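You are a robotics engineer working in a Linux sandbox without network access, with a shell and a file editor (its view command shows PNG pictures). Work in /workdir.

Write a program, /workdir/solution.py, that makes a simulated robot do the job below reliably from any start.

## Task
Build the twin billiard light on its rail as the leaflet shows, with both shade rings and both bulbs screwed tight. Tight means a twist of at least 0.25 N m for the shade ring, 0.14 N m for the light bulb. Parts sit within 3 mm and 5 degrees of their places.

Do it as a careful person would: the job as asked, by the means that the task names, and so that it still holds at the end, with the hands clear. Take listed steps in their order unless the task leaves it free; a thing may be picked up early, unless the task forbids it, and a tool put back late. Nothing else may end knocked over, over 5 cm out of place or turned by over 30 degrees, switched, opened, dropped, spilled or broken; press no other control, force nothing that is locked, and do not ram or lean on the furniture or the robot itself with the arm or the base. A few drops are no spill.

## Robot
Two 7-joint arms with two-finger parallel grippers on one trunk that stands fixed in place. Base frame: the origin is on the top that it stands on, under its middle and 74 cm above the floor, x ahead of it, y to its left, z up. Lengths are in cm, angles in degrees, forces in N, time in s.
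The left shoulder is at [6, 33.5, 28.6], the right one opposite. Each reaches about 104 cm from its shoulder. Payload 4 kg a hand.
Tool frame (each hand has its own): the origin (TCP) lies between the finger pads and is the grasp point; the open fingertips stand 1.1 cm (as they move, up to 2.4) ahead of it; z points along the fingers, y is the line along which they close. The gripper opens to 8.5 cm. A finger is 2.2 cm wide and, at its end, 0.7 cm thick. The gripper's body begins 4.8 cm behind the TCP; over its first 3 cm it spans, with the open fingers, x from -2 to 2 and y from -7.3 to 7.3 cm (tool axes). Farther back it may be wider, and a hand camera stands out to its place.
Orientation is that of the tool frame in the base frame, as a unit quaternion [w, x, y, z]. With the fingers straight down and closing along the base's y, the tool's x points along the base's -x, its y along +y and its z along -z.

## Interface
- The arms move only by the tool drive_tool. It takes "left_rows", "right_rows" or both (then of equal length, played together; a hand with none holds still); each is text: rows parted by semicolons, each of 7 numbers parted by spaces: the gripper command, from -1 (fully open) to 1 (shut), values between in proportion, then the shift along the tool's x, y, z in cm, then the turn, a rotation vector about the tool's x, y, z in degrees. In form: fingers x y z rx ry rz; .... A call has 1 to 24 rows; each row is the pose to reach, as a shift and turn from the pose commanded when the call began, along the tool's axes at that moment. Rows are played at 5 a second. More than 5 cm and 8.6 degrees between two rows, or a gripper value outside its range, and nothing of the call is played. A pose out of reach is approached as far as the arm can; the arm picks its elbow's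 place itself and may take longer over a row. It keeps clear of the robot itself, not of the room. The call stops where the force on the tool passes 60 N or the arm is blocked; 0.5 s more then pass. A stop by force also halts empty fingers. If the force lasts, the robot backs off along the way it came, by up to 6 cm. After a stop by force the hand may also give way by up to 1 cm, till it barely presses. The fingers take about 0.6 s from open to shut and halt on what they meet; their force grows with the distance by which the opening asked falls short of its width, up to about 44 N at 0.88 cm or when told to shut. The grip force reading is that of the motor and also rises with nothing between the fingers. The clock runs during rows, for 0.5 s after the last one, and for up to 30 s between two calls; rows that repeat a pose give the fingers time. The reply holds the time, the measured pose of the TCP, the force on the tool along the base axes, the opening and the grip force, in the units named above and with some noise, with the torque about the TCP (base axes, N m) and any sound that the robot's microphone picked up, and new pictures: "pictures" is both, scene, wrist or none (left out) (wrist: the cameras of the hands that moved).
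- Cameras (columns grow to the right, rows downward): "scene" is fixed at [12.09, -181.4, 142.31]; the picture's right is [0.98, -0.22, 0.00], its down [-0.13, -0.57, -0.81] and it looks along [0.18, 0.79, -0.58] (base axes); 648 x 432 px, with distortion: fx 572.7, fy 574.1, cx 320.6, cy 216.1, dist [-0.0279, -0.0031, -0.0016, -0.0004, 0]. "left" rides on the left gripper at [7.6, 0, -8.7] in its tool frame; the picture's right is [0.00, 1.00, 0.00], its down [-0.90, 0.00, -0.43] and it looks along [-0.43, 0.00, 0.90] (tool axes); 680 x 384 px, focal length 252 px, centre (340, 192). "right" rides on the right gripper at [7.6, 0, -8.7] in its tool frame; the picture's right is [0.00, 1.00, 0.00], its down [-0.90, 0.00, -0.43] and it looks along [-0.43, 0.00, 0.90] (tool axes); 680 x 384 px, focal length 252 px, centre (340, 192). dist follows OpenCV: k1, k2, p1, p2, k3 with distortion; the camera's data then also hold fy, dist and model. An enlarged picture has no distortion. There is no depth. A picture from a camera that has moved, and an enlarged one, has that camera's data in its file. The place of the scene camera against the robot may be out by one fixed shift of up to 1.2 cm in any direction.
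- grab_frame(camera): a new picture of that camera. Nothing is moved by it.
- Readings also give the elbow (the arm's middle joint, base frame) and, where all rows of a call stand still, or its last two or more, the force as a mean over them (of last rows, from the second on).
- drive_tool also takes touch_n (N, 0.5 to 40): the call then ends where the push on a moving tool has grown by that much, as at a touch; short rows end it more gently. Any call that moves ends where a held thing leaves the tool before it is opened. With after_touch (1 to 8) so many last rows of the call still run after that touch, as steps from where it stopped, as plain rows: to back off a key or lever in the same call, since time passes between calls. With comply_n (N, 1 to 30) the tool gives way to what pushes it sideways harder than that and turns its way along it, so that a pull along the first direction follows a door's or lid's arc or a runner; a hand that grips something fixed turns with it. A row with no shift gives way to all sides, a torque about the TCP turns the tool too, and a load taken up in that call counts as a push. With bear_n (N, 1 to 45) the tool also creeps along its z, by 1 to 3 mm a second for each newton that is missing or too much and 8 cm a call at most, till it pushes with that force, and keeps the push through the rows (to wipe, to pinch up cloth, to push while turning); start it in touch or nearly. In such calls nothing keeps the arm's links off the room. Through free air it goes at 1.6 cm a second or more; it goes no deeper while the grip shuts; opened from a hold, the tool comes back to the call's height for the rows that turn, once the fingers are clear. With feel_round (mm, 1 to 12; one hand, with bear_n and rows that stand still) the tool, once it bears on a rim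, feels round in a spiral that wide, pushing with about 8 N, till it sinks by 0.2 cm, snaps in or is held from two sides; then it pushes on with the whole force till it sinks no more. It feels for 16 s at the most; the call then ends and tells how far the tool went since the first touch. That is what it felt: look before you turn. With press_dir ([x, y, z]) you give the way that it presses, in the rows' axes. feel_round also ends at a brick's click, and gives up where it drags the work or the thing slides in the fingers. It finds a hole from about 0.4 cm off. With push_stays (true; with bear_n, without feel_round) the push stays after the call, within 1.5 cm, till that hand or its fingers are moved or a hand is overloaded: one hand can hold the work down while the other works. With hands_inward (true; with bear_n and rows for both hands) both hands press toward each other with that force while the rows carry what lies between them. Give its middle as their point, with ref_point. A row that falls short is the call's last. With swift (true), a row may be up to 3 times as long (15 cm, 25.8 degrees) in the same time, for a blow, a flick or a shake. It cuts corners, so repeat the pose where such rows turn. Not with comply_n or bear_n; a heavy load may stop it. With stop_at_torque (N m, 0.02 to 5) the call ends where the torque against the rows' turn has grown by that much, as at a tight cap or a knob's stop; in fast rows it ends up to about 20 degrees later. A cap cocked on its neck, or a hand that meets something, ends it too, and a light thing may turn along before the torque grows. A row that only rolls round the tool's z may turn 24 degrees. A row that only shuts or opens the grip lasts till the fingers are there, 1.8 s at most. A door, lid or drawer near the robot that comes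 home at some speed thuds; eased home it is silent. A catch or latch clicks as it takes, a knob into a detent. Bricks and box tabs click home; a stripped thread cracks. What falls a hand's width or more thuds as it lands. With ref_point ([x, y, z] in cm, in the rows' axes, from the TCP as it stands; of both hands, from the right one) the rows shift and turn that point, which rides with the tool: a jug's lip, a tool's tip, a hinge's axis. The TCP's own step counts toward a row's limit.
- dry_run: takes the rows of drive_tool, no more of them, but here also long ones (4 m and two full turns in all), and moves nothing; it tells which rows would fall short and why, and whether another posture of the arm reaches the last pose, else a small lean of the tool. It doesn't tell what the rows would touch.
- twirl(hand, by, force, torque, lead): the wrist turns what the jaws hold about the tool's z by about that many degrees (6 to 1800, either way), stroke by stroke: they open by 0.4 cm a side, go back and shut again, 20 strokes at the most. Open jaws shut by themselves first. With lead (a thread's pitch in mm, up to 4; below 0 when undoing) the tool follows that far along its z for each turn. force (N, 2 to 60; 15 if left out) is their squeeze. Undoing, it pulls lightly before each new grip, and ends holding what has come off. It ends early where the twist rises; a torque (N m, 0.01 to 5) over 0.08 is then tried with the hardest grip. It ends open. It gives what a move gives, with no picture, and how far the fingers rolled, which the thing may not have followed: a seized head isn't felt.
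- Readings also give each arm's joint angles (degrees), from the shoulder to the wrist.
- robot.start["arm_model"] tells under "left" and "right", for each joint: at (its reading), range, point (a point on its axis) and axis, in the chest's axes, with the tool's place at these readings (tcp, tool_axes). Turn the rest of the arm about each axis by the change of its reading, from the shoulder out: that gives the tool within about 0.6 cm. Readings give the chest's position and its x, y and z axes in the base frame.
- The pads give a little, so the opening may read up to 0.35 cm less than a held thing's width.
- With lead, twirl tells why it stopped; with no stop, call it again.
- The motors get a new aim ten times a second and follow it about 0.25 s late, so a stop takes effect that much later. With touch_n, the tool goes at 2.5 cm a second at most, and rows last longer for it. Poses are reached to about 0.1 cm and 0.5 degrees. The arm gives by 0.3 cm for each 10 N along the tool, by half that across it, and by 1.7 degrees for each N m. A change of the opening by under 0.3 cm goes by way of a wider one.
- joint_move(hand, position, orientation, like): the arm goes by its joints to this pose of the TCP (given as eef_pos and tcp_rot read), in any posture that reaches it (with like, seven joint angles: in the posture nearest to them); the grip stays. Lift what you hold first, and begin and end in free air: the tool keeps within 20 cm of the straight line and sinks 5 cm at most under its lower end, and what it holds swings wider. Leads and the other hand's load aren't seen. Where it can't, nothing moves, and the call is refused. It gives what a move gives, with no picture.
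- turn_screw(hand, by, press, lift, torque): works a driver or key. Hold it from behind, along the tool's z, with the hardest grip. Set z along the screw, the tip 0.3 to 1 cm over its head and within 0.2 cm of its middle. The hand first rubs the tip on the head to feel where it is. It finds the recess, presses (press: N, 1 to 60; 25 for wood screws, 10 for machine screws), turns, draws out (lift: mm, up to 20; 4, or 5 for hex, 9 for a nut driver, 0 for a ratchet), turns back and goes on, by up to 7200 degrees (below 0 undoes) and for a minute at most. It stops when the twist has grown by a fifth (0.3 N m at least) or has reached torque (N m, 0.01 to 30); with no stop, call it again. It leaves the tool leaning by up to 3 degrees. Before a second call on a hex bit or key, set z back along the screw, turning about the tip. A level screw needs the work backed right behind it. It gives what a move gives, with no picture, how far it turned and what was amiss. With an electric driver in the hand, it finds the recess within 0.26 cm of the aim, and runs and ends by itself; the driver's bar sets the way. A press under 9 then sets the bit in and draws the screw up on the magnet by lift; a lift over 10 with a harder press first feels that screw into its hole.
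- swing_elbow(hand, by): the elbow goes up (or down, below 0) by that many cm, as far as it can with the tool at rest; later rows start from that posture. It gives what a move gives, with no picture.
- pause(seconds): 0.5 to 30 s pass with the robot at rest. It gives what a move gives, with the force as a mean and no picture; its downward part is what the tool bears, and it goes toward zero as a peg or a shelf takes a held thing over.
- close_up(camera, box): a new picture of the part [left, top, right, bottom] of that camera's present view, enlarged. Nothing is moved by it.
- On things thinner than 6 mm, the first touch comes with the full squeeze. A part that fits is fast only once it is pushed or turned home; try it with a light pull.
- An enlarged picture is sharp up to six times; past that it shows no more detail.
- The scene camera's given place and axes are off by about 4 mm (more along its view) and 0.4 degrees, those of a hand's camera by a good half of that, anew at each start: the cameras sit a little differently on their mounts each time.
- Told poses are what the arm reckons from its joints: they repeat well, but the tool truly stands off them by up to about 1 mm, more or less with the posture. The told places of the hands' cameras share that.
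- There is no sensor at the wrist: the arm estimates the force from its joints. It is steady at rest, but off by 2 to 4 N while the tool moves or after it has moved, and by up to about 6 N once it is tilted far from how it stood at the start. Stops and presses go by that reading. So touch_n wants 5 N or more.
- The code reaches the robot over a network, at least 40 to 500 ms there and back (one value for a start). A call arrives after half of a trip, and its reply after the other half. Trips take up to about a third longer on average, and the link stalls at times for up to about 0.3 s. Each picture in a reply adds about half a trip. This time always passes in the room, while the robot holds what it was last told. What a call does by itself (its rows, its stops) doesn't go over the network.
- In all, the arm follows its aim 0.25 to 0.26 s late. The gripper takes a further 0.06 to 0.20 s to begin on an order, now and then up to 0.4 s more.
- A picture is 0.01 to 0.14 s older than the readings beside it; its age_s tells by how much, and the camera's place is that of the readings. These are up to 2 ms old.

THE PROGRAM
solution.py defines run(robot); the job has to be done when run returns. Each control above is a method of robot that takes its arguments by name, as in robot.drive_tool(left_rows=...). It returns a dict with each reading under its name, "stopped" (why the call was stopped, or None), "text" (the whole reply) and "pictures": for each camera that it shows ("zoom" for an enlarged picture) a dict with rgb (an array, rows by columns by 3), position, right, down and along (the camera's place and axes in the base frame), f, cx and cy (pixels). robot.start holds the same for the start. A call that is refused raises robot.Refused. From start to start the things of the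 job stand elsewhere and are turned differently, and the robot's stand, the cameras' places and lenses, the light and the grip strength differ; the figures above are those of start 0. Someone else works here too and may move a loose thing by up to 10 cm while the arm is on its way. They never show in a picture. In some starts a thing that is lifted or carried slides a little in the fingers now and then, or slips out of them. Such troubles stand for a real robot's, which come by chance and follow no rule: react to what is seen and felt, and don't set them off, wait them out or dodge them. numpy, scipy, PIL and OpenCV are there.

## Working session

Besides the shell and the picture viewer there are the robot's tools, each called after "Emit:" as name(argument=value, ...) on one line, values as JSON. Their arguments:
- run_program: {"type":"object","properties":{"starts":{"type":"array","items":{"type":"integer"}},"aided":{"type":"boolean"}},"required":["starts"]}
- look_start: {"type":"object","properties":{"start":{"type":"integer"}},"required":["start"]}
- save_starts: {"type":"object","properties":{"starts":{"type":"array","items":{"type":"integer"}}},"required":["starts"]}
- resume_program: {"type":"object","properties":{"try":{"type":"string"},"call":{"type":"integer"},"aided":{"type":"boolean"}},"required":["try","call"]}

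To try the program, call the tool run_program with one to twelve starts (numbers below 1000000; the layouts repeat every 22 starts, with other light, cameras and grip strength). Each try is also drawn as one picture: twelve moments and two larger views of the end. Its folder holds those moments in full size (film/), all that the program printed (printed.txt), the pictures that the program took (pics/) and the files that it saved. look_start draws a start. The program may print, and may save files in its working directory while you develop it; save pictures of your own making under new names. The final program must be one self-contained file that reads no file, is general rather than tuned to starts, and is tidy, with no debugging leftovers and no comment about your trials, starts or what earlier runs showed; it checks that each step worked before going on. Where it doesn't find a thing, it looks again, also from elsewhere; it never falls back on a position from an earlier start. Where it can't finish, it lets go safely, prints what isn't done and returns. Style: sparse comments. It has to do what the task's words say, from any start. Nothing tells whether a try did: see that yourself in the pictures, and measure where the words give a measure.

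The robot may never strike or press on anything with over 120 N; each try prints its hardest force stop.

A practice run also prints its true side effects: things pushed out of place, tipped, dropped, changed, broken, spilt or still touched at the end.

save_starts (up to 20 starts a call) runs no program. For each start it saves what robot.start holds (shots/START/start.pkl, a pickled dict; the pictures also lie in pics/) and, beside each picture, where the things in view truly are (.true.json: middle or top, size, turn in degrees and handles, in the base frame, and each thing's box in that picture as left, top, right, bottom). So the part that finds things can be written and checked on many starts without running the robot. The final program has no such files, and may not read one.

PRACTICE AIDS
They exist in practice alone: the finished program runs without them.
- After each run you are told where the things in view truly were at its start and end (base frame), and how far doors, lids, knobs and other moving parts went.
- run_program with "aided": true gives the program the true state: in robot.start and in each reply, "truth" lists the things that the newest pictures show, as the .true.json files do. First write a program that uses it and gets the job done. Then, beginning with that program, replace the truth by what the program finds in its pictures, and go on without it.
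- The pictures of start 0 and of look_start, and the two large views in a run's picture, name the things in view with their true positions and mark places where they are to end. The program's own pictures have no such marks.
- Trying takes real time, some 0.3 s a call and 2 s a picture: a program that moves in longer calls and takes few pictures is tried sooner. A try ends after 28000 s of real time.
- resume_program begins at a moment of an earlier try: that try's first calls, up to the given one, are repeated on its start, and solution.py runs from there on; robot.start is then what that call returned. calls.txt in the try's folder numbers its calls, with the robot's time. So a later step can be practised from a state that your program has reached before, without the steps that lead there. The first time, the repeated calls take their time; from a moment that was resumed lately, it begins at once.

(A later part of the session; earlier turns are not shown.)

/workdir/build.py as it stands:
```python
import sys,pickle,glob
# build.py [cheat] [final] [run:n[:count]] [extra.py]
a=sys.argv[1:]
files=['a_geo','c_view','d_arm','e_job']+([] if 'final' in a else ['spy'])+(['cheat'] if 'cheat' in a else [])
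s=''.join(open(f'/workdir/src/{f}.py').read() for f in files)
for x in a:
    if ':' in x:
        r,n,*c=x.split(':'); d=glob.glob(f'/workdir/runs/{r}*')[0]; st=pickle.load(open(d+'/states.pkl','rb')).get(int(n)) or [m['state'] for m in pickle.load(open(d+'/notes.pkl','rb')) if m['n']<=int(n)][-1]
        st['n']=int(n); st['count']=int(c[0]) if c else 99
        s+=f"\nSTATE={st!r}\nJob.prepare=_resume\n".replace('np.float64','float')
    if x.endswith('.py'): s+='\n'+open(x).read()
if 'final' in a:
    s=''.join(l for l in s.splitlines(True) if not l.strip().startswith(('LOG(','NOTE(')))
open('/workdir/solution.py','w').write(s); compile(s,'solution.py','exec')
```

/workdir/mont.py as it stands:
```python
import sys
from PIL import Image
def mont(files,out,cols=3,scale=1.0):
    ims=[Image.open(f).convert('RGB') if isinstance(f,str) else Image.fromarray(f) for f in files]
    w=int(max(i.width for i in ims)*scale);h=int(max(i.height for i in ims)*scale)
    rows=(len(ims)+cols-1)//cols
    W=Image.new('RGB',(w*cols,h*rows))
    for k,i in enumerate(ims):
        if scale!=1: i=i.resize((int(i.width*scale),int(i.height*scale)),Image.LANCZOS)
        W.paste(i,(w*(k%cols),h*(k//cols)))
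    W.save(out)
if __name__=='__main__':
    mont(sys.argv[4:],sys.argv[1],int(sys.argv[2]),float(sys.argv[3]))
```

```bash
cd /workdir; W=170 ./ev 038_start43 '^(survey|confirm|held|calibrated|search|closer)' | tail -12; n=$(grep -n 'FIT.*washer 1' runs/038_start43/log.txt | head -1 | cut -d: -f1); sed -n "$n,+24p" runs/038_start43/log.txt | grep -v 'confirm\|held' | sed 's/  */ /g; s/STOP.*got//' | cut -c1-220; grep 'choose washer' runs/038_start46/log.txt | tail -3 | sed 's/  */ /g'
```

```text
shade check 0.89
put washer [37.64 -4.57 9.93]
socket [-0.02 -0.01 -0. ] 0.92
inspect washer [0.01 0.05 -0.06] 0.95 askew [0. 0.04 -0.14] 1 0.95 0.005 ERR [-0.14 -0.03 -0.11] tilt 0/0
choose washer left 17.4 [69.23 16.7 4.01] yaw -105 z [-0.13 -0.48 -0.87] 5.8 False [1. 68. 0. 48. -30. 74. 115.]
FIT 446 washer 1
choose washer left 17.4 [69.23 16.7 4.01] yaw -105 z [-0.13 -0.48 -0.87] 5.8 False [1. 68. 0. 48. -30. 74. 115.]
socket [0.03 -0.01 -0. ] 0.9
shade check 0.88
put washer [55.22 13.33 9.9 ]
socket [-0.01 -0.01 -0. ] 0.91
inspect washer [-0.12 0.04 -0.14] 0.95 askew [-0.12 0.03 -0.15] 0 0.95 -0.001 ERR [-0.07 -0.02 -0.19] tilt 0/0
FIT 446 washer 1
choose washer left 17.4 [69.23 16.7 4.01] yaw -105 z [-0.13 -0.48 -0.87] 5.8 False [ 1. 68. 0. 48. -30. 74. 115.]
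 447 t792 drive l [69.63 18.22 13. ] q [ -9 65 -30 43 -3 80 100] F [ 2 -2 1] g 6.95 0.0 
 448 t794 swing l [69.68 18.19 13.02] q [ -4 63 -11 42 -20 82 107] F [ 2 -2 3] g 6.95 0.1 
 450 t797 drive l [69.61 18.18 6.65] q [ -4 67 -11 46 -19 76 110] F [ 0 -2 3] g 6.95 0.0 
 452 t800 drive l [69.24 16.76 4.15] q [ -3 68 -12 47 -20 73 110] F [2 0 1] g 6.91 0.0 
 454 t802 drive l [69.25 16.76 4.03] q [ -3 68 -12 48 -20 72 110] F [ 2 -1 2] g 6.91 0.0 
 455 t804 drive l [69.27 16.79 3.68] q [ -3 69 -12 48 -19 72 110] F [ 2 -1 4] g 6.95 0.0 
 456 t805 drive l [69.21 16.67 3.86] q [ -3 68 -12 48 -19 72 110] F [ 2 -2 2] g 6.91 0.0 
 457 t807 drive l [69.22 16.65 3.99] q [ -3 69 -12 48 -19 72 110] F [ 0 -2 5] g 5.72 36.4 
 458 t808 drive l [69.12 16.72 6.84] q [ -3 66 -12 47 -19 75 109] F [-1 -1 1] g 5.72 36.3 ('washer', (69.1, 16.6, 4.7), 0) IN [-0.97 -0.02 1.91]
 460 t811 drive l [71.18 16.63 6.87] q [ -2 70 -12 39 -19 79 108] F [ 2 -2 2] g 5.72 36.4 ('washer', (71.1, 16.6, 4.7), 0) IN [-1.04 0.07 1.9 ]
 461 t815 drive l [52.93 17.31 15.43] q [ -7 28 -14 113 -40 29 89] F [ 1 -2 3] g 5.72 36.6 ('washer', (52.9, 17.2, 13.3), 0) IN [-1. 0.07 1.88]
socket [ 0.03 -0.01 -0. ] 0.9
shade check 0.88
 464 t818 drive l [55.13 13.25 14.51] q [ 0 31 -12 108 -39 27 83] F [ 0 -1 3] g 5.72 36.8 ('washer', (55.1, 13.2, 12.4), 0) IN [-1.03 0.05 1.84]
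 465 t819 drive l [55.26 13.41 14.48] q [ 0 31 -12 108 -39 27 84] F [0 1 3] g 5.72 36.6 ('washer', (55.3, 13.3, 12.4), 0) IN [-0.94 0.01 1.86]
 466 t820 drive l [55.14 13.27 14.56] q [ 0 31 -12 108 -39 27 83] F [1 1 2] g 5.72 36.5 
 467 t821 drive l [55.19 13.27 14.49] q [ 0 31 -12 108 -39 27 83] F [1 1 3] g 5.72 36.6 ('washer', (55.2, 13.2, 12.4), 0) IN [-0.99 0.02 1.84]
 469 t823 drive l [55.25 13.38 13.5 ] q [ -1 32 -14 109 -39 26 85] F [ 0 -1 2] g 5.72 36.7 ('washer', (55.2, 13.3, 11.4), 0) IN [-1.01 0.08 1.84]
choose washer right 8.2 [ 49.67 -16.17 3.73] yaw 0 z [ 0. 0. -1.] 5.8 False [ 21. 42. 0. 102. -0. 37. -21.]
choose washer left 12.7 [70.18 6.05 3.73] yaw 15 z [ 0. 0. -1.] 5.8 False [ 23. 69. 0. 37. -0. 74. -38.]
choose washer left 12.7 [70.18 6.05 3.73] yaw 15 z [ 0. 0. -1.] 5.8 False [ 23. 69. 0. 37. -0. 74. -38.]
```

```bash
cd /workdir && grep -n '^socket' runs/038_start43/log.txt | awk -F'[][]' '{split($2,a," "); if (a[1]^2+a[2]^2>0.01) print}'; grep -n "t rail" runs/038_start43/log.txt | sed 's/  */ /g; s/STOP.*got//' | cut -c1-250 | tail -4; n=$(grep -n '^socket' runs/038_start43/log.txt | awk -F'[][]' '{split($2,a," "); if (a[1]^2+a[2]^2>0.04) print}' | head -1 | cut -d: -f1); sed -n "$((n-22)),${n}p" runs/038_start43/log.txt | grep -v 'confirm\|held' | sed 's/  */ /g; s/STOP.*got//' | cut -c1-200
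```

```text
91:socket [-0.24  0.22 -0.  ] 0.83
1: 1 grab_ ('collar', (49.1, -17.3, 3.6), 0) ('gasket', (42.8, -23.7, 4.4), 0) ('shade', (21.6, -20.2, 4.7), 0) ('washer', (36.4, -30.1, 4.3), 0) ('collar', (68.2, 1.8, 3.6), 0) ('gasket', (74.6, 8.1, 4.4), 0) ('shade', (71.1, 29.3, 4.7), 0) ('washer
73: 81 t175 drive l [69.46 17.26 4.09] q [ -3 62 -18 60 -4 57 87] F [ 6 -2 0] g 7.27 0.1 ('washer', (69.2, 16.6, 1.9), 0) ('t rail', (46.5, 4.3, 6.2), 0)
74: 82 t176 drive l [69.15 17.09 8.09] q [ -3 59 -19 59 -4 61 86] F [ 0 -1 2] g 7.31 0.1 ('t rail', (46.5, 4.4, 6.2), 0)
 77 t166 drive l [80.56 14.68 5.92] q [ 17 63 9 51 -12 47 8] F [0 2 6] g 5.72 36.6 
 78 t167 drive l [80.57 14.67 8.86] q [ 17 61 10 50 -12 50 7] F [0 1 2] g 5.72 36.9 ('washer', (81.0, 14.5, 7.2), 0) IN [-0.13 0.05 1.72]
 79 t171 drive l [69.06 17. 7.42] q [ -3 59 -18 60 -5 60 86] F [ 2 -1 1] g 5.72 36.4 ('washer', (69.1, 16.5, 5.8), 0) IN [-0.08 -0.03 1.69]
 80 t174 drive l [69.18 17.13 4.1 ] q [ -3 62 -18 60 -4 57 87] F [ 2 -2 2] g 5.72 36.7 ('shade', (71.1, 30.2, 4.7), 0) ('washer', (69.2, 16.6, 2.4), 0) IN [-0.08 -0.02 1.78]
 81 t175 drive l [69.46 17.26 4.09] q [ -3 62 -18 60 -4 57 87] F [ 6 -2 0] g 7.27 0.1 ('washer', (69.2, 16.6, 1.9), 0) ('t rail', (46.5, 4.3, 6.2), 0)
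 82 t176 drive l [69.15 17.09 8.09] q [ -3 59 -19 59 -4 61 86] F [ 0 -1 2] g 7.31 0.1 ('t rail', (46.5, 4.4, 6.2), 0)
FIT 82 collar 1
choose collar left 1.4 [68.03 2.19 5.56] yaw 0 z [ 0.17 0. -0.98] 5.8 False [ 28. 60. 0. 57. 6. 55. -31.]
 83 t181 drive l [67.52 2.17 13.02] q [ 36 55 18 54 -11 64 -22] F [-1 1 2] g 6.91 0.1 
 85 t184 drive l [67.51 1.75 8.44] q [ 36 58 17 56 -12 59 -22] F [0 0 0] g 6.91 0.0 
 87 t187 drive l [68.09 1.65 5.67] q [ 36 60 19 56 -14 57 -22] F [0 1 2] g 6.91 0.0 
 89 t189 drive l [68.04 1.74 5.53] q [ 36 60 19 56 -14 56 -22] F [0 2 3] g 6.91 0.0 
 90 t190 drive l [68.07 1.74 5.63] q [ 36 60 18 57 -14 56 -21] F [0 2 2] g 6.91 0.0 
 91 t191 drive l [68.09 1.73 5.51] q [ 36 60 19 56 -14 56 -22] F [-1 2 3] g 6.91 0.0 
 92 t193 drive l [68.09 1.75 5.52] q [ 36 60 19 56 -14 56 -22] F [-1 1 4] g 5.8 36.5 
 93 t194 drive l [68.1 1.78 8.48] q [ 36 59 19 55 -13 60 -22] F [0 1 1] g 5.8 36.6 ('collar', (68.3, 1.7, 6.5), 0) IN [-0.15 0.08 1.98]
 94 close ('collar', (68.3, 1.7, 6.6), 0)
 95 t200 drive l [51.07 14.33 17.01] q [ 34 26 15 102 -6 43 -2] F [1 1 1] g 5.8 36.4 ('collar', (51.2, 14.3, 15.1), 1) IN [-0.2 0.02 1.9 ]
socket [-0.24 0.22 -0. ] 0.83
```

```bash
cd /workdir && python build.py final; awk 'length>120' solution.py; grep -c 'LOG\|NOTE' solution.py; rm -rf dev/src_039; cp -r src dev/src_039; cp solution.py dev/final_039.py; diff dev/final_036.py solution.py | head -120
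```

```text
0
847,848c847,849
<     def fitter(self, socket):
<         return self.arms[self.bench.sockets.index(socket)]
---
>     def fitter(self, thing):
>         """The arm that serves the socket nearest to a thing."""
>         return self.arms[np.argmin([apart(socket.foot, thing.middle) for socket in self.bench.sockets])]
891,894c892,898
<         """Draws the hand sideways from under a shade, to where it is free to rise."""
<         arm = self.arm
<         enough = min(self.room(arm.p[None], arm.R)[0] - 0.3, 0.7)
<         for length, yaw in product(range(0, 15, 2), range(0, 360, 30)):
---
>         """Draws the hand sideways from under a shade, to where it is most free to rise."""
>         arm, rise = self.arm, np.outer(range(14), UP)
>         room = self.room(arm.p + rise, arm.R)
>         enough, best, chosen = min(room[0] - 0.3, 0.7), room.min(), None
>         for length, yaw in product(range(2, 15, 2), range(0, 360, 30)):
>             if best > enough:
>                 break
896,898c900,904
<             way = np.vstack([np.linspace(arm.p, out, length + 1), out + np.outer(range(14), UP)])
<             if (length or not yaw) and self.room(way, arm.R).min() > enough:
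<                 return length and arm.touch(out, arm.R, step=1.0)
---
>             free = self.room(np.vstack([np.linspace(arm.p, out, length + 1), out + rise]), arm.R).min()
>             if free > min(best + 0.3, enough) and arm.kin.strain(out, arm.R) < 30:
>                 best, chosen = free, out
>         if chosen is not None:
>             arm.touch(chosen, arm.R, step=1.0)
927c933
<         """The arm and grasp that suit both the part as it lies and its socket."""
---
>         """Cost, arm and grasp that best suit both the part as it lies and its socket."""
953,956c959
<         if best[1] is None:
<             raise Trouble(f"the {part.kind} lies where no hand can take it")
<         self.tried.append(best[2])
<         return best[1:]
---
>         return best
1034c1037
<         arm = self.use(self.fitter(min(self.bench.sockets, key=lambda s: apart(s.foot, thing.middle))))
---
>         arm = self.use(self.fitter(thing))
1149c1152,1155
<             arm, grasp = self.choose(part, socket)
---
>             _, arm, grasp = self.choose(part, socket)
>             if not grasp:
>                 raise Trouble(f"the {part.kind} lies where no hand can take it")
>             self.tried.append(grasp)
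1204,1207c1210,1212
<         self.hold.follow()
<         self.hold = None
<         self.arm.fingers(opening)
<         self.arm.move((self.arm.p + back, self.arm.R), step=1.5)
---
>         arm, part, self.hold = self.arm, self.hold.follow(), None
>         arm.fingers(opening)
>         arm.move((arm.p + (-4.5 * arm.R[:, 2] if part.kind == "shade" else back), arm.R), step=1.5)
1212a1218,1220
>         if ORDER.index(part.kind) > ORDER.index("shade"):
>             for socket in self.bench.sockets:
>                 room = np.minimum(room, norm((spots - socket.foot) * FLAT, axis=1) - SHAPES["shade"].radius)
1214,1215c1222,1223
<         reach = norm((spots - self.arm.kin.shoulder) * FLAT, axis=1)
<         return spots[np.argmin(cost + np.maximum(40 - reach, 0) + np.maximum(reach - 65, 0) / 4)]
---
>         reach, least = norm((spots - self.arm.kin.shoulder) * FLAT, axis=1), 20 if part.kind == "shade" else 40
>         return spots[np.argmin(cost + np.maximum(least - reach, 0) + np.maximum(reach - 65, 0) / 4)]
1280c1288
<                 return self.release(opening, -4.5 * R[:, 2] if part.kind == "shade" else 3 * UP)
---
>                 return self.release(opening, 3 * UP)
1368a1377,1390
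>     def uncover(self, part, socket):
>         """Takes a loose shade off again if it keeps the hands from a fallen part, and lays that part in the open."""
>         for base in self.bench.sockets:
>             for top in self.bench.stack(base)[-1:]:
>                 beneath = apart(part.middle, top.foot) < 17 and part.middle[2] < top.foot[2]
>                 if top.kind == "shade" and beneath and self.choose(part, socket)[0] > 18:
>                     print(f"Taking a shade off to get at the {part.kind}")
>                     self.todo.insert(0, (top, base))
>                     for thing in (top, part):
>                         self.pick(thing, Thing("holder", self.free_spot(thing)))
>                         self.lay_down()
>                     return True
>         return False
> 
1399a1422,1423
>                     if self.uncover(part, socket):
>                         continue
```

Emit:
run_program(starts=[213,214,215,216,217,218,219,220,221,222,223,224])

```text
start 213: the program ran to its end; ended at 1430 s after 520 calls; force stops 0; side effects: none; picture: runs/039_start213/film.png
truly, at the start (base frame, cm): ribbed lamp collar middle [49.1, -17.3, 3.6], turned 135.0 degrees; shade gasket middle [42.8, -23.7, 4.4], turned 135.0 degrees; lamp shade middle [21.6, -20.2, 4.7], turned 135.0 degrees; brass washer middle [36.4, -30.1, 4.3], turned 135.0 degrees; ribbed lamp collar middle [68.2, 1.8, 3.6], turned 135.0 degrees; shade gasket middle [74.6, 8.1, 4.4], turned 135.0 degrees; lamp shade middle [71.1, 29.3, 4.7], turned 135.0 degrees; brass washer middle [81.0, 14.5, 4.3], turned 135.0 degrees; shade ring middle [30.1, -36.4, 2.4], turned 135.0 degrees; light bulb middle [55.9, -10.6, 6.0], turned 135.0 degrees; shade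 ring middle [87.3, 20.9, 2.4], turned 135.0 degrees; light bulb middle [61.5, -5.0, 6.0], turned 135.0 degrees; billiard light leaflet middle [28.3, 24.5, 13.3], turned 35.0 degrees; light rail middle [46.7, 4.2, 6.2], turned 45.0 degrees; lamp work board middle [50.6, 0.4, 2.3], turned 45.0 degrees
truly, at the end (base frame, cm): ribbed lamp collar middle [37.9, -4.6, 6.6], turned 150.0 degrees; lamp shade middle [37.8, -4.5, 12.0], turned 133.0 degrees; brass washer middle [37.9, -4.7, 9.3], turned 151.0 degrees; ribbed lamp collar middle [55.5, 13.1, 6.6], turned 120.0 degrees; lamp shade middle [55.4, 13.1, 12.0], turned 136.0 degrees; brass washer middle [55.5, 13.0, 9.3], turned 133.0 degrees; shade ring middle [37.9, -4.6, 10.2], turned 147.0 degrees; light bulb middle [37.9, -4.6, 12.2], turned 151.0 degrees; shade ring middle [55.5, 13.1, 10.2], turned 88.0 degrees; light bulb middle [55.5, 13.1, 12.2], turned 138.0 degrees; billiard light leaflet middle [28.3, 24.5, 13.3], turned 35.0 degrees; teal t-shirt middle [43.8, 67.7, 3.5], its own corners (two of the hem, then the upper outer ends) [[46.4, 73.7, 0.1], [46.1, 66.8, 0.1], [35.6, 61.0, 0.1], [39.4, 68.8, 0.1]], the middle of its top edge [41.2, 68.1, 7.7], 17% lying open
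The light is built; both rings and both bulbs are tight.

start 214: the program ran to its end; ended at 1284 s after 535 calls; force stops 0; side effects: none; picture: runs/039_start214/film.png
truly, at the start (base frame, cm): ribbed lamp collar middle [49.1, -17.3, 3.6], turned 135.0 degrees; shade gasket middle [42.8, -23.7, 4.4], turned 135.0 degrees; lamp shade middle [21.6, -20.2, 4.7], turned 135.0 degrees; brass washer middle [36.4, -30.1, 4.3], turned 135.0 degrees; ribbed lamp collar middle [68.2, 1.8, 3.6], turned 135.0 degrees; shade gasket middle [74.6, 8.1, 4.4], turned 135.0 degrees; lamp shade middle [71.1, 29.3, 4.7], turned 135.0 degrees; brass washer middle [81.0, 14.5, 4.3], turned 135.0 degrees; shade ring middle [30.1, -36.4, 2.4], turned 135.0 degrees; light bulb middle [55.9, -10.6, 6.0], turned 135.0 degrees; shade ring middle [87.3, 20.9, 2.4], turned 135.0 degrees; light bulb middle [61.5, -4.9, 6.0], turned 135.0 degrees; billiard light leaflet middle [22.7, 23.4, 13.3], turned 45.0 degrees; light rail middle [46.7, 4.2, 6.2], turned 45.0 degrees; lamp work board middle [50.6, 0.4, 2.3], turned 45.0 degrees
truly, at the end (base frame, cm): ribbed lamp collar middle [37.9, -4.6, 6.6], turned 143.0 degrees; lamp shade middle [37.9, -4.8, 12.0], turned 128.0 degrees; brass washer middle [37.9, -4.6, 9.3], turned -125.0 degrees; ribbed lamp collar middle [55.5, 13.1, 6.6], turned 120.0 degrees; lamp shade middle [55.5, 13.0, 12.0], turned 137.0 degrees; brass washer middle [55.5, 13.1, 9.3], turned 135.0 degrees; shade ring middle [37.9, -4.7, 10.2], turned 156.0 degrees; light bulb middle [37.9, -4.7, 12.2], turned 134.0 degrees; shade ring middle [55.5, 13.1, 10.2], turned 130.0 degrees; light bulb middle [55.5, 13.1, 12.2], turned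 136.0 degrees; billiard light leaflet middle [22.7, 23.4, 13.3], turned 45.0 degrees; teal t-shirt middle [43.8, 67.7, 3.5], its own corners (two of the hem, then the upper outer ends) [[46.4, 73.7, 0.1], [46.1, 66.8, 0.1], [35.6, 61.0, 0.1], [39.4, 68.8, 0.1]], the middle of its top edge [41.2, 68.1, 7.7], 17% lying open
The light is built; both rings and both bulbs are tight.

start 215: the program ran to its end; ended at 1359 s after 523 calls; force stops 0; side effects: none; picture: runs/039_start215/film.png
truly, at the start (base frame, cm): ribbed lamp collar middle [49.1, -17.3, 3.6], turned 135.0 degrees; shade gasket middle [42.8, -23.7, 4.4], turned 135.0 degrees; lamp shade middle [21.6, -20.2, 4.7], turned 135.0 degrees; brass washer middle [36.4, -30.1, 4.3], turned 135.0 degrees; ribbed lamp collar middle [68.2, 1.8, 3.6], turned 135.0 degrees; shade gasket middle [74.6, 8.1, 4.4], turned 135.0 degrees; lamp shade middle [71.1, 29.3, 4.7], turned 135.0 degrees; brass washer middle [81.0, 14.5, 4.3], turned 135.0 degrees; shade ring middle [30.1, -36.4, 2.4], turned 135.0 degrees; light bulb middle [55.9, -10.6, 6.0], turned 135.0 degrees; shade ring middle [87.3, 20.9, 2.4], turned 135.0 degrees; light bulb middle [61.5, -5.0, 6.0], turned 135.0 degrees; lamp work board middle [50.6, 0.4, 2.3], turned 45.0 degrees; teal t-shirt middle [43.8, 67.7, 3.5], its own corners (two of the hem, then the upper outer ends) [[46.4, 73.7, 0.1], [46.1, 66.8, 0.1], [35.6, 61.0, 0.1], [39.4, 68.8, 0.1]], the middle of its top edge [41.2, 68.1, 7.7], 17% lying open; light rail middle [46.7, 4.2, 6.2], turned 45.0 degrees; polisher lid middle [2.9, 83.5, 33.1], turned to -0.0 degrees (shut 0.0, open 102.0)
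truly, at the end (base frame, cm): ribbed lamp collar middle [37.8, -4.5, 6.6], turned 149.0 degrees; lamp shade middle [37.8, -4.5, 12.0], turned 132.0 degrees; brass washer middle [37.8, -4.5, 9.3], turned 166.0 degrees; ribbed lamp collar middle [55.6, 13.1, 6.6], turned 120.0 degrees; lamp shade middle [55.5, 13.1, 12.0], turned 136.0 degrees; brass washer middle [55.6, 13.0, 9.3], turned 147.0 degrees; shade ring middle [37.8, -4.6, 10.2], turned 153.0 degrees; light bulb middle [37.8, -4.6, 12.2], turned 151.0 degrees; shade ring middle [55.5, 13.1, 10.2], turned 91.0 degrees; light bulb middle [55.5, 13.1, 12.2], turned 136.0 degrees; teal t-shirt middle [43.8, 67.7, 3.5], its own corners (two of the hem, then the upper outer ends) [[46.4, 73.7, 0.1], [46.1, 66.8, 0.1], [35.6, 61.0, 0.1], [39.4, 68.8, 0.1]], the middle of its top edge [41.2, 68.1, 7.7], 17% lying open; billiard light leaflet middle [24.0, 18.0, 13.3], turned 51.0 degrees
truly, parts that move: polisher lid turns from 0 (shut) to 102 (open) degrees: -0 at the start, -0 to -0 on the way, -0 at the end
The light is built; both rings and both bulbs are tight.

start 216: the program ran to its end; ended at 1344 s after 547 calls; force stops 0; side effects: none; picture: runs/039_start216/film.png
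truly, at the start (base frame, cm): ribbed lamp collar middle [49.1, -17.3, 3.6], turned 135.0 degrees; shade gasket middle [42.8, -23.7, 4.4], turned 135.0 degrees; lamp shade middle [21.6, -20.2, 4.7], turned 135.0 degrees; brass washer middle [36.4, -30.1, 4.3], turned 135.0 degrees; ribbed lamp collar middle [68.2, 1.8, 3.6], turned 135.0 degrees; shade gasket middle [74.6, 8.1, 4.4], turned 135.0 degrees; lamp shade middle [71.1, 29.3, 4.7], turned 135.0 degrees; brass washer middle [81.0, 14.5, 4.3], turned 135.0 degrees; shade ring middle [30.1, -36.4, 2.4], turned 135.0 degrees; light bulb middle [55.9, -10.6, 6.0], turned 135.0 degrees; shade ring middle [87.3, 20.9, 2.4], turned 135.0 degrees; light bulb middle [61.5, -5.0, 6.0], turned 135.0 degrees; billiard light leaflet middle [24.8, 19.5, 13.3], turned 46.0 degrees; light rail middle [46.7, 4.2, 6.2], turned 45.0 degrees; lamp work board middle [50.6, 0.4, 2.3], turned 45.0 degrees
truly, at the end (base frame, cm): ribbed lamp collar middle [37.8, -4.5, 6.6], turned 149.0 degrees; lamp shade middle [37.9, -4.6, 12.0], turned 132.0 degrees; brass washer middle [37.8, -4.6, 9.3], turned 166.0 degrees; ribbed lamp collar middle [55.6, 13.1, 6.6], turned 137.0 degrees; lamp shade middle [55.5, 13.0, 12.0], turned 137.0 degrees; brass washer middle [55.5, 13.1, 9.3], turned 133.0 degrees; shade ring middle [37.8, -4.6, 10.2], turned 164.0 degrees; light bulb middle [37.8, -4.6, 12.2], turned 153.0 degrees; shade ring middle [55.5, 13.1, 10.2], turned 136.0 degrees; light bulb middle [55.5, 13.1, 12.2], turned 137.0 degrees; teal t-shirt middle [43.8, 67.7, 3.5], its own corners (two of the hem, then the upper outer ends) [[46.4, 73.7, 0.1], [46.1, 66.8, 0.1], [35.6, 61.0, 0.1], [39.4, 68.8, 0.1]], the middle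 of its top edge [41.2, 68.1, 7.7], 17% lying open; billiard light leaflet middle [24.8, 19.5, 13.3], turned 46.0 degrees
Looking again: the collar isn't where it was
The light is built; both rings and both bulbs are tight.

start 217: the program ran to its end; ended at 1327 s after 550 calls; force stops 0; side effects: none; picture: runs/039_start217/film.png
truly, at the start (base frame, cm): ribbed lamp collar middle [49.1, -17.3, 3.6], turned 135.0 degrees; shade gasket middle [42.8, -23.7, 4.4], turned 135.0 degrees; lamp shade middle [21.6, -20.2, 4.7], turned 135.0 degrees; brass washer middle [36.4, -30.1, 4.3], turned 135.0 degrees; ribbed lamp collar middle [68.2, 1.8, 3.6], turned 135.0 degrees; shade gasket middle [74.6, 8.1, 4.4], turned 135.0 degrees; lamp shade middle [71.1, 29.3, 4.7], turned 135.0 degrees; brass washer middle [81.0, 14.5, 4.3], turned 135.0 degrees; shade ring middle [30.1, -36.4, 2.4], turned 135.0 degrees; light bulb middle [55.9, -10.6, 6.0], turned 135.0 degrees; shade ring middle [87.3, 20.9, 2.4], turned 135.0 degrees; light bulb middle [61.5, -5.0, 6.0], turned 135.0 degrees; light rail middle [46.7, 4.2, 6.2], turned 45.0 degrees; billiard light leaflet middle [24.5, 23.6, 13.3], turned 42.0 degrees; lamp work board middle [50.6, 0.4, 2.3], turned 45.0 degrees
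truly, at the end (base frame, cm): ribbed lamp collar middle [37.8, -4.6, 6.6], turned 150.0 degrees; lamp shade middle [37.9, -4.6, 12.0], turned 132.0 degrees; brass washer middle [37.9, -4.5, 9.3], turned 167.0 degrees; ribbed lamp collar middle [55.6, 13.1, 6.6], turned 134.0 degrees; lamp shade middle [55.5, 13.1, 12.0], turned 136.0 degrees; brass washer middle [55.5, 13.0, 9.3], turned 146.0 degrees; shade ring middle [37.9, -4.6, 10.2], turned -175.0 degrees; light bulb middle [37.9, -4.6, 12.2], turned 151.0 degrees; shade ring middle [55.5, 13.1, 10.2], turned 90.0 degrees; light bulb middle [55.5, 13.1, 12.2], turned 136.0 degrees; billiard light leaflet middle [24.5, 23.6, 13.3], turned 42.0 degrees; teal t-shirt middle [43.8, 67.7, 3.5], its own corners (two of the hem, then the upper outer ends) [[46.4, 73.7, 0.1], [46.1, 66.8, 0.1], [35.6, 61.0, 0.1], [39.4, 68.8, 0.1]], the middle of its top edge [41.2, 68.1, 7.7], 17% lying open
The light is built; both rings and both bulbs are tight.

start 218: the program ran to its end; ended at 1348 s after 527 calls; force stops 0; side effects: none; picture: runs/039_start218/film.png
truly, at the start (base frame, cm): ribbed lamp collar middle [49.1, -17.3, 3.6], turned 135.0 degrees; shade gasket middle [42.8, -23.7, 4.4], turned 135.0 degrees; lamp shade middle [21.6, -20.2, 4.7], turned 135.0 degrees; brass washer middle [36.4, -30.1, 4.3], turned 135.0 degrees; ribbed lamp collar middle [68.2, 1.8, 3.6], turned 135.0 degrees; shade gasket middle [74.6, 8.1, 4.4], turned 135.0 degrees; lamp shade middle [71.1, 29.3, 4.7], turned 135.0 degrees; brass washer middle [81.0, 14.5, 4.3], turned 135.0 degrees; shade ring middle [30.1, -36.4, 2.4], turned 135.0 degrees; light bulb middle [55.9, -10.6, 6.0], turned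 135.0 degrees; shade ring middle [87.3, 20.9, 2.4], turned 135.0 degrees; light bulb middle [61.5, -5.0, 6.0], turned 135.0 degrees; billiard light leaflet middle [33.5, 29.1, 13.3], turned 51.0 degrees; light rail middle [46.7, 4.2, 6.2], turned 45.0 degrees; lamp work board middle [50.6, 0.4, 2.3], turned 45.0 degrees
truly, at the end (base frame, cm): ribbed lamp collar middle [37.8, -4.5, 6.6], turned 150.0 degrees; lamp shade middle [37.8, -4.6, 12.0], turned 132.0 degrees; brass washer middle [37.8, -4.6, 9.3], turned 167.0 degrees; ribbed lamp collar middle [55.5, 13.0, 6.6], turned 120.0 degrees; lamp shade middle [55.5, 13.1, 12.0], turned 136.0 degrees; brass washer middle [55.4, 13.1, 9.3], turned 134.0 degrees; shade ring middle [37.8, -4.6, 10.2], turned -179.0 degrees; light bulb middle [37.8, -4.6, 12.2], turned 151.0 degrees; shade ring middle [55.5, 13.1, 10.2], turned 88.0 degrees; light bulb middle [55.5, 13.1, 12.2], turned 136.0 degrees; billiard light leaflet middle [33.5, 29.1, 13.3], turned 51.0 degrees; teal t-shirt middle [43.8, 67.7, 3.5], its own corners (two of the hem, then the upper outer ends) [[46.4, 73.7, 0.1], [46.1, 66.8, 0.1], [35.6, 61.0, 0.1], [39.4, 68.8, 0.1]], the middle of its top edge [41.2, 68.1, 7.7], 17% lying open
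The light is built; both rings and both bulbs are tight.

start 219: the program ran to its end; ended at 1332 s after 553 calls; force stops 0; side effects: none; picture: runs/039_start219/film.png
truly, at the start (base frame, cm): ribbed lamp collar middle [49.1, -17.3, 3.6], turned 135.0 degrees; shade gasket middle [42.8, -23.7, 4.4], turned 135.0 degrees; lamp shade middle [21.6, -20.2, 4.7], turned 135.0 degrees; brass washer middle [36.4, -30.1, 4.3], turned 135.0 degrees; ribbed lamp collar middle [68.2, 1.8, 3.6], turned 135.0 degrees; shade gasket middle [74.6, 8.1, 4.4], turned 135.0 degrees; lamp shade middle [71.1, 29.3, 4.7], turned 135.0 degrees; brass washer middle [81.0, 14.5, 4.3], turned 135.0 degrees; shade ring middle [30.1, -36.4, 2.4], turned 135.0 degrees; light bulb middle [55.9, -10.6, 6.0], turned 135.0 degrees; shade ring middle [87.3, 20.9, 2.4], turned 135.0 degrees; light bulb middle [61.5, -5.0, 6.0], turned 135.0 degrees; billiard light leaflet middle [35.2, 30.0, 13.3], turned 42.0 degrees; light rail middle [46.7, 4.2, 6.2], turned 45.0 degrees; lamp work board middle [50.6, 0.4, 2.3], turned 45.0 degrees
truly, at the end (base frame, cm): ribbed lamp collar middle [37.9, -4.6, 6.6], turned 146.0 degrees; lamp shade middle [37.8, -4.7, 12.0], turned 132.0 degrees; brass washer middle [37.9, -4.6, 9.3], turned 154.0 degrees; ribbed lamp collar middle [55.6, 13.0, 6.6], turned 179.0 degrees; lamp shade middle [55.5, 13.1, 12.0], turned 136.0 degrees; brass washer middle [55.5, 13.1, 9.3], turned 134.0 degrees; shade ring middle [37.8, -4.6, 10.2], turned 154.0 degrees; light bulb middle [37.8, -4.6, 12.2], turned 152.0 degrees; shade ring middle [55.5, 13.1, 10.2], turned 90.0 degrees; light bulb middle [55.5, 13.1, 12.2], turned 136.0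 degrees; billiard light leaflet middle [35.2, 30.0, 13.3], turned 42.0 degrees; teal t-shirt middle [43.8, 67.7, 3.5], its own corners (two of the hem, then the upper outer ends) [[46.4, 73.7, 0.1], [46.1, 66.8, 0.1], [35.6, 61.0, 0.1], [39.4, 68.8, 0.1]], the middle of its top edge [41.2, 68.1, 7.7], 17% lying open
Looking again: the left arm stopped: stopped in row 8 (left hand): the held thing left the tool; the commanded pose is now the measured one
The light is built; both rings and both bulbs are tight.

start 220: the simulator could not run this start; take another

start 221: the program ran to its end; ended at 1251 s after 515 calls; force stops 0; side effects: none; picture: runs/039_start221/film.png
truly, at the start (base frame, cm): ribbed lamp collar middle [49.1, -17.3, 3.6], turned 135.0 degrees; shade gasket middle [42.8, -23.7, 4.4], turned 135.0 degrees; lamp shade middle [21.6, -20.2, 4.7], turned 135.0 degrees; brass washer middle [36.4, -30.1, 4.3], turned 135.0 degrees; ribbed lamp collar middle [68.2, 1.8, 3.6], turned 135.0 degrees; shade gasket middle [74.6, 8.1, 4.4], turned 135.0 degrees; lamp shade middle [71.1, 29.3, 4.7], turned 135.0 degrees; brass washer middle [81.0, 14.5, 4.3], turned 135.0 degrees; shade ring middle [30.1, -36.4, 2.4], turned 135.0 degrees; light bulb middle [55.9, -10.6, 6.0], turned 135.0 degrees; shade ring middle [87.3, 20.9, 2.4], turned 135.0 degrees; light bulb middle [61.5, -5.0, 6.0], turned 135.0 degrees; teal t-shirt middle [43.8, 67.7, 3.5], its own corners (two of the hem, then the upper outer ends) [[46.4, 73.7, 0.1], [46.1, 66.8, 0.1], [35.6, 61.0, 0.1], [39.4, 68.8, 0.1]], the middle of its top edge [41.2, 68.1, 7.7], 17% lying open; billiard light leaflet middle [36.9, 33.2, 13.3], turned 41.0 degrees
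truly, at the end (base frame, cm): ribbed lamp collar middle [37.9, -4.5, 6.6], turned 150.0 degrees; lamp shade middle [37.9, -4.6, 12.0], turned 130.0 degrees; brass washer middle [37.8, -4.6, 9.3], turned 166.0 degrees; ribbed lamp collar middle [55.6, 13.0, 6.6], turned 120.0 degrees; lamp shade middle [55.6, 13.1, 12.0], turned 136.0 degrees; brass washer middle [55.5, 13.2, 9.3], turned 132.0 degrees; shade ring middle [37.8, -4.6, 10.2], turned 152.0 degrees; light bulb middle [37.8, -4.6, 12.2], turned 137.0 degrees; shade ring middle [55.5, 13.1, 10.2], turned 138.0 degrees; light bulb middle [55.5, 13.1, 12.2], turned 136.0 degrees; billiard light leaflet middle [36.9, 33.2, 13.3], turned 41.0 degrees
The light is built; both rings and both bulbs are tight.

start 222: the program ran to its end; ended at 1340 s after 550 calls; force stops 0; side effects: none; picture: runs/039_start222/film.png
truly, at the start (base frame, cm): ribbed lamp collar middle [49.1, -17.3, 3.6], turned 135.0 degrees; shade gasket middle [42.8, -23.7, 4.4], turned 135.0 degrees; lamp shade middle [21.6, -20.2, 4.7], turned 135.0 degrees; brass washer middle [36.4, -30.1, 4.3], turned 135.0 degrees; ribbed lamp collar middle [68.2, 1.8, 3.6], turned 135.0 degrees; shade gasket middle [74.6, 8.1, 4.4], turned 135.0 degrees; lamp shade middle [71.1, 29.3, 4.7], turned 135.0 degrees; brass washer middle [81.0, 14.5, 4.3], turned 135.0 degrees; shade ring middle [30.1, -36.4, 2.4], turned 135.0 degrees; light bulb middle [55.9, -10.6, 6.0], turned 135.0 degrees; shade ring middle [87.3, 20.9, 2.4], turned 135.0 degrees; light bulb middle [61.5, -4.9, 6.0], turned 135.0 degrees; teal t-shirt middle [43.8, 67.7, 3.5], its own corners (two of the hem, then the upper outer ends) [[46.4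, 73.7, 0.1], [46.1, 66.8, 0.1], [35.6, 61.0, 0.1], [39.4, 68.8, 0.1]], the middle of its top edge [41.2, 68.1, 7.7], 17% lying open; light rail middle [46.7, 4.2, 6.2], turned 45.0 degrees; lamp work board middle [50.6, 0.4, 2.3], turned 45.0 degrees
truly, at the end (base frame, cm): ribbed lamp collar middle [37.9, -4.5, 6.6], turned -167.0 degrees; lamp shade middle [37.8, -4.5, 12.0], turned 132.0 degrees; brass washer middle [37.9, -4.5, 9.3], turned 152.0 degrees; ribbed lamp collar middle [55.5, 13.0, 6.6], turned 124.0 degrees; lamp shade middle [55.6, 13.1, 12.0], turned 141.0 degrees; brass washer middle [55.6, 13.1, 9.3], turned 134.0 degrees; shade ring middle [37.8, -4.6, 10.2], turned 150.0 degrees; light bulb middle [37.8, -4.6, 12.2], turned 142.0 degrees; shade ring middle [55.5, 13.1, 10.2], turned 120.0 degrees; light bulb middle [55.5, 13.1, 12.2], turned 136.0 degrees; teal t-shirt middle [43.8, 67.7, 3.5], its own corners (two of the hem, then the upper outer ends) [[46.4, 73.7, 0.1], [46.1, 66.8, 0.1], [35.6, 61.0, 0.1], [39.4, 68.8, 0.1]], the middle of its top edge [41.2, 68.1, 7.7], 17% lying open
Looking again: the bulb doesn't show in the fingers
The light is built; both rings and both bulbs are tight.

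start 223: the program ran to its end; ended at 1310 s after 531 calls; force stops 0; side effects: none; picture: runs/039_start223/film.png
truly, at the start (base frame, cm): ribbed lamp collar middle [49.1, -17.3, 3.6], turned 135.0 degrees; shade gasket middle [42.8, -23.7, 4.4], turned 135.0 degrees; lamp shade middle [21.6, -20.2, 4.7], turned 135.0 degrees; brass washer middle [36.4, -30.1, 4.3], turned 135.0 degrees; ribbed lamp collar middle [68.2, 1.8, 3.6], turned 135.0 degrees; shade gasket middle [74.6, 8.1, 4.4], turned 135.0 degrees; lamp shade middle [71.1, 29.3, 4.7], turned 135.0 degrees; brass washer middle [81.0, 14.5, 4.3], turned 135.0 degrees; shade ring middle [30.1, -36.4, 2.4], turned 135.0 degrees; light bulb middle [55.9, -10.6, 6.0], turned 135.0 degrees; shade ring middle [87.3, 20.9, 2.4], turned 135.0 degrees; light bulb middle [61.5, -5.0, 6.0], turned 135.0 degrees; teal t-shirt middle [43.8, 67.7, 3.5], its own corners (two of the hem, then the upper outer ends) [[46.4, 73.7, 0.1], [46.1, 66.8, 0.1], [35.6, 61.0, 0.1], [39.4, 68.8, 0.1]], the middle of its top edge [41.2, 68.1, 7.7], 17% lying open; lamp work board middle [50.6, 0.4, 2.3], turned 45.0 degrees; light rail middle [46.7, 4.2, 6.2], turned 45.0 degrees; billiard light leaflet middle [34.3, 32.9, 13.3], turned 43.0 degrees
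truly, at the end (base frame, cm): ribbed lamp collar middle [37.9, -4.6, 6.6], turned 136.0 degrees; lamp shade middle [37.9, -4.7, 12.0], turned 132.0 degrees; brass washer middle [37.8, -4.5, 9.3], turned 166.0 degrees; ribbed lamp collar middle [55.5, 13.1, 6.6], turned 120.0 degrees; lamp shade middle [55.5, 13.1, 12.0], turned 136.0 degrees; brass washer middle [55.5, 13.0, 9.3], turned 133.0 degrees; shade ring middle [37.8, -4.6, 10.2], turned 177.0 degrees; light bulb middle [37.8, -4.6, 12.2], turned 153.0 degrees; shade ring middle [55.5, 13.1, 10.2], turned 122.0 degrees; light bulb middle [55.5, 13.1, 12.2], turned 136.0 degrees; billiard light leaflet middle [34.3, 32.9, 13.3], turned 43.0 degrees
The light is built; both rings and both bulbs are tight.

start 224: the program ran to its end; ended at 1258 s after 514 calls; force stops 0; side effects: none; picture: runs/039_start224/film.png
truly, at the start (base frame, cm): ribbed lamp collar middle [49.1, -17.3, 3.6], turned 135.0 degrees; shade gasket middle [42.8, -23.7, 4.4], turned 135.0 degrees; lamp shade middle [21.6, -20.2, 4.7], turned 135.0 degrees; brass washer middle [36.4, -30.1, 4.3], turned 135.0 degrees; ribbed lamp collar middle [68.2, 1.8, 3.6], turned 135.0 degrees; shade gasket middle [74.6, 8.1, 4.4], turned 135.0 degrees; lamp shade middle [71.1, 29.3, 4.7], turned 135.0 degrees; brass washer middle [81.0, 14.5, 4.3], turned 135.0 degrees; shade ring middle [30.1, -36.4, 2.4], turned 135.0 degrees; light bulb middle [55.9, -10.6, 6.0], turned 135.0 degrees; shade ring middle [87.3, 20.9, 2.4], turned 135.0 degrees; light bulb middle [61.5, -4.9, 6.0], turned 135.0 degrees; billiard light leaflet middle [29.0, 28.3, 13.3], turned 41.0 degrees; light rail middle [46.7, 4.2, 6.2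], turned 45.0 degrees; lamp work board middle [50.6, 0.4, 2.3], turned 45.0 degrees
truly, at the end (base frame, cm): ribbed lamp collar middle [37.9, -4.6, 6.6], turned 150.0 degrees; lamp shade middle [37.9, -4.5, 12.0], turned 132.0 degrees; brass washer middle [37.8, -4.5, 9.3], turned 166.0 degrees; ribbed lamp collar middle [55.6, 13.1, 6.6], turned 120.0 degrees; lamp shade middle [55.5, 13.1, 12.0], turned 136.0 degrees; brass washer middle [55.5, 13.1, 9.3], turned 134.0 degrees; shade ring middle [37.8, -4.6, 10.2], turned 153.0 degrees; light bulb middle [37.8, -4.6, 12.2], turned 152.0 degrees; shade ring middle [55.5, 13.1, 10.2], turned 93.0 degrees; light bulb middle [55.5, 13.1, 12.2], turned 138.0 degrees; billiard light leaflet middle [29.0, 28.3, 13.3], turned 41.0 degrees; teal t-shirt middle [43.8, 67.7, 3.5], its own corners (two of the hem, then the upper outer ends) [[46.4, 73.7, 0.1], [46.1, 66.8, 0.1], [35.6, 61.0, 0.1], [39.4, 68.8, 0.1]], the middle of its top edge [41.2, 68.1, 7.7], 17% lying open
The light is built; both rings and both bulbs are tight.
```

```bash
cd /workdir && cmp solution.py dev/final_039.py && echo same && wc -l solution.py && ls && ls -d tries/039* runs/039* 2>/dev/null; find . -maxdepth 2 -name '039*' | sort
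```

```text
same
1446 solution.py
build.py
data.py
dev
ev
lay.py
lg
mont.py
pics
runs
shots
solution.py
src
start0
sub.py
runs/039_start213
runs/039_start214
runs/039_start215
runs/039_start216
runs/039_start217
runs/039_start218
runs/039_start219
runs/039_start221
runs/039_start222
runs/039_start223
runs/039_start224
./runs/039_start213
./runs/039_start214
./runs/039_start215
./runs/039_start216
./runs/039_start217
./runs/039_start218
./runs/039_start219
./runs/039_start221
./runs/039_start222
./runs/039_start223
./runs/039_start224
```

```bash
cd /workdir && cat dev/drops.py && cat ev
```

```text
import glob,os,sys; sys.path.insert(0,'/workdir')
from mont import mont
ims=[]
for r in sys.argv[1:]:
    F=sorted(glob.glob(f'/workdir/runs/{r}/pics/*.png'),key=lambda f:int(os.path.basename(f).split('_')[0]))
    for i in range(20,len(F)-4):
        if all('zoom' not in f for f in F[i:i+4]) and 'zoom' in F[i-1]:
            ims+=[F[i],F[i+2],F[i+4]]; print(r,F[i][-14:]); break
mont(ims,'/tmp/m.png',3,0.55)
#!/bin/bash
# ev run [pattern to leave out]
grep -v '^  ' /workdir/runs/$1/log.txt | grep -Ev "${2:-^zzz}" | sed 's/  */ /g; s/\[ /[/g' | cut -c1-${W:-200}
```

```bash
cd /workdir && for r in runs/039_*; do echo "== $r"; cat $r/printed.txt; done; ls runs/039_start219 runs/039_start219/film; python dev/drops.py 039_start219
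```

```text
== runs/039_start213
The light is built; both rings and both bulbs are tight.
== runs/039_start214
The light is built; both rings and both bulbs are tight.
== runs/039_start215
The light is built; both rings and both bulbs are tight.
== runs/039_start216
Looking again: the collar isn't where it was
The light is built; both rings and both bulbs are tight.
== runs/039_start217
The light is built; both rings and both bulbs are tight.
== runs/039_start218
The light is built; both rings and both bulbs are tight.
== runs/039_start219
Looking again: the left arm stopped: stopped in row 8 (left hand): the held thing left the tool; the commanded pose is now the measured one
The light is built; both rings and both bulbs are tight.
== runs/039_start221
The light is built; both rings and both bulbs are tight.
== runs/039_start222
Looking again: the bulb doesn't show in the fingers
The light is built; both rings and both bulbs are tight.
== runs/039_start223
The light is built; both rings and both bulbs are tight.
== runs/039_start224
The light is built; both rings and both bulbs are tight.
runs/039_start219:
calls.txt
film
film.png
pics
printed.txt
solution.py

runs/039_start219/film:
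00_0s.png
01_54s.png
02_82s.png
03_124s.png
04_186s.png
05_268s.png
06_333s.png
07_458s.png
08_566s.png
09_917s.png
10_1112s.png
11_1332s.png
039_start219 s/080_left.png
```

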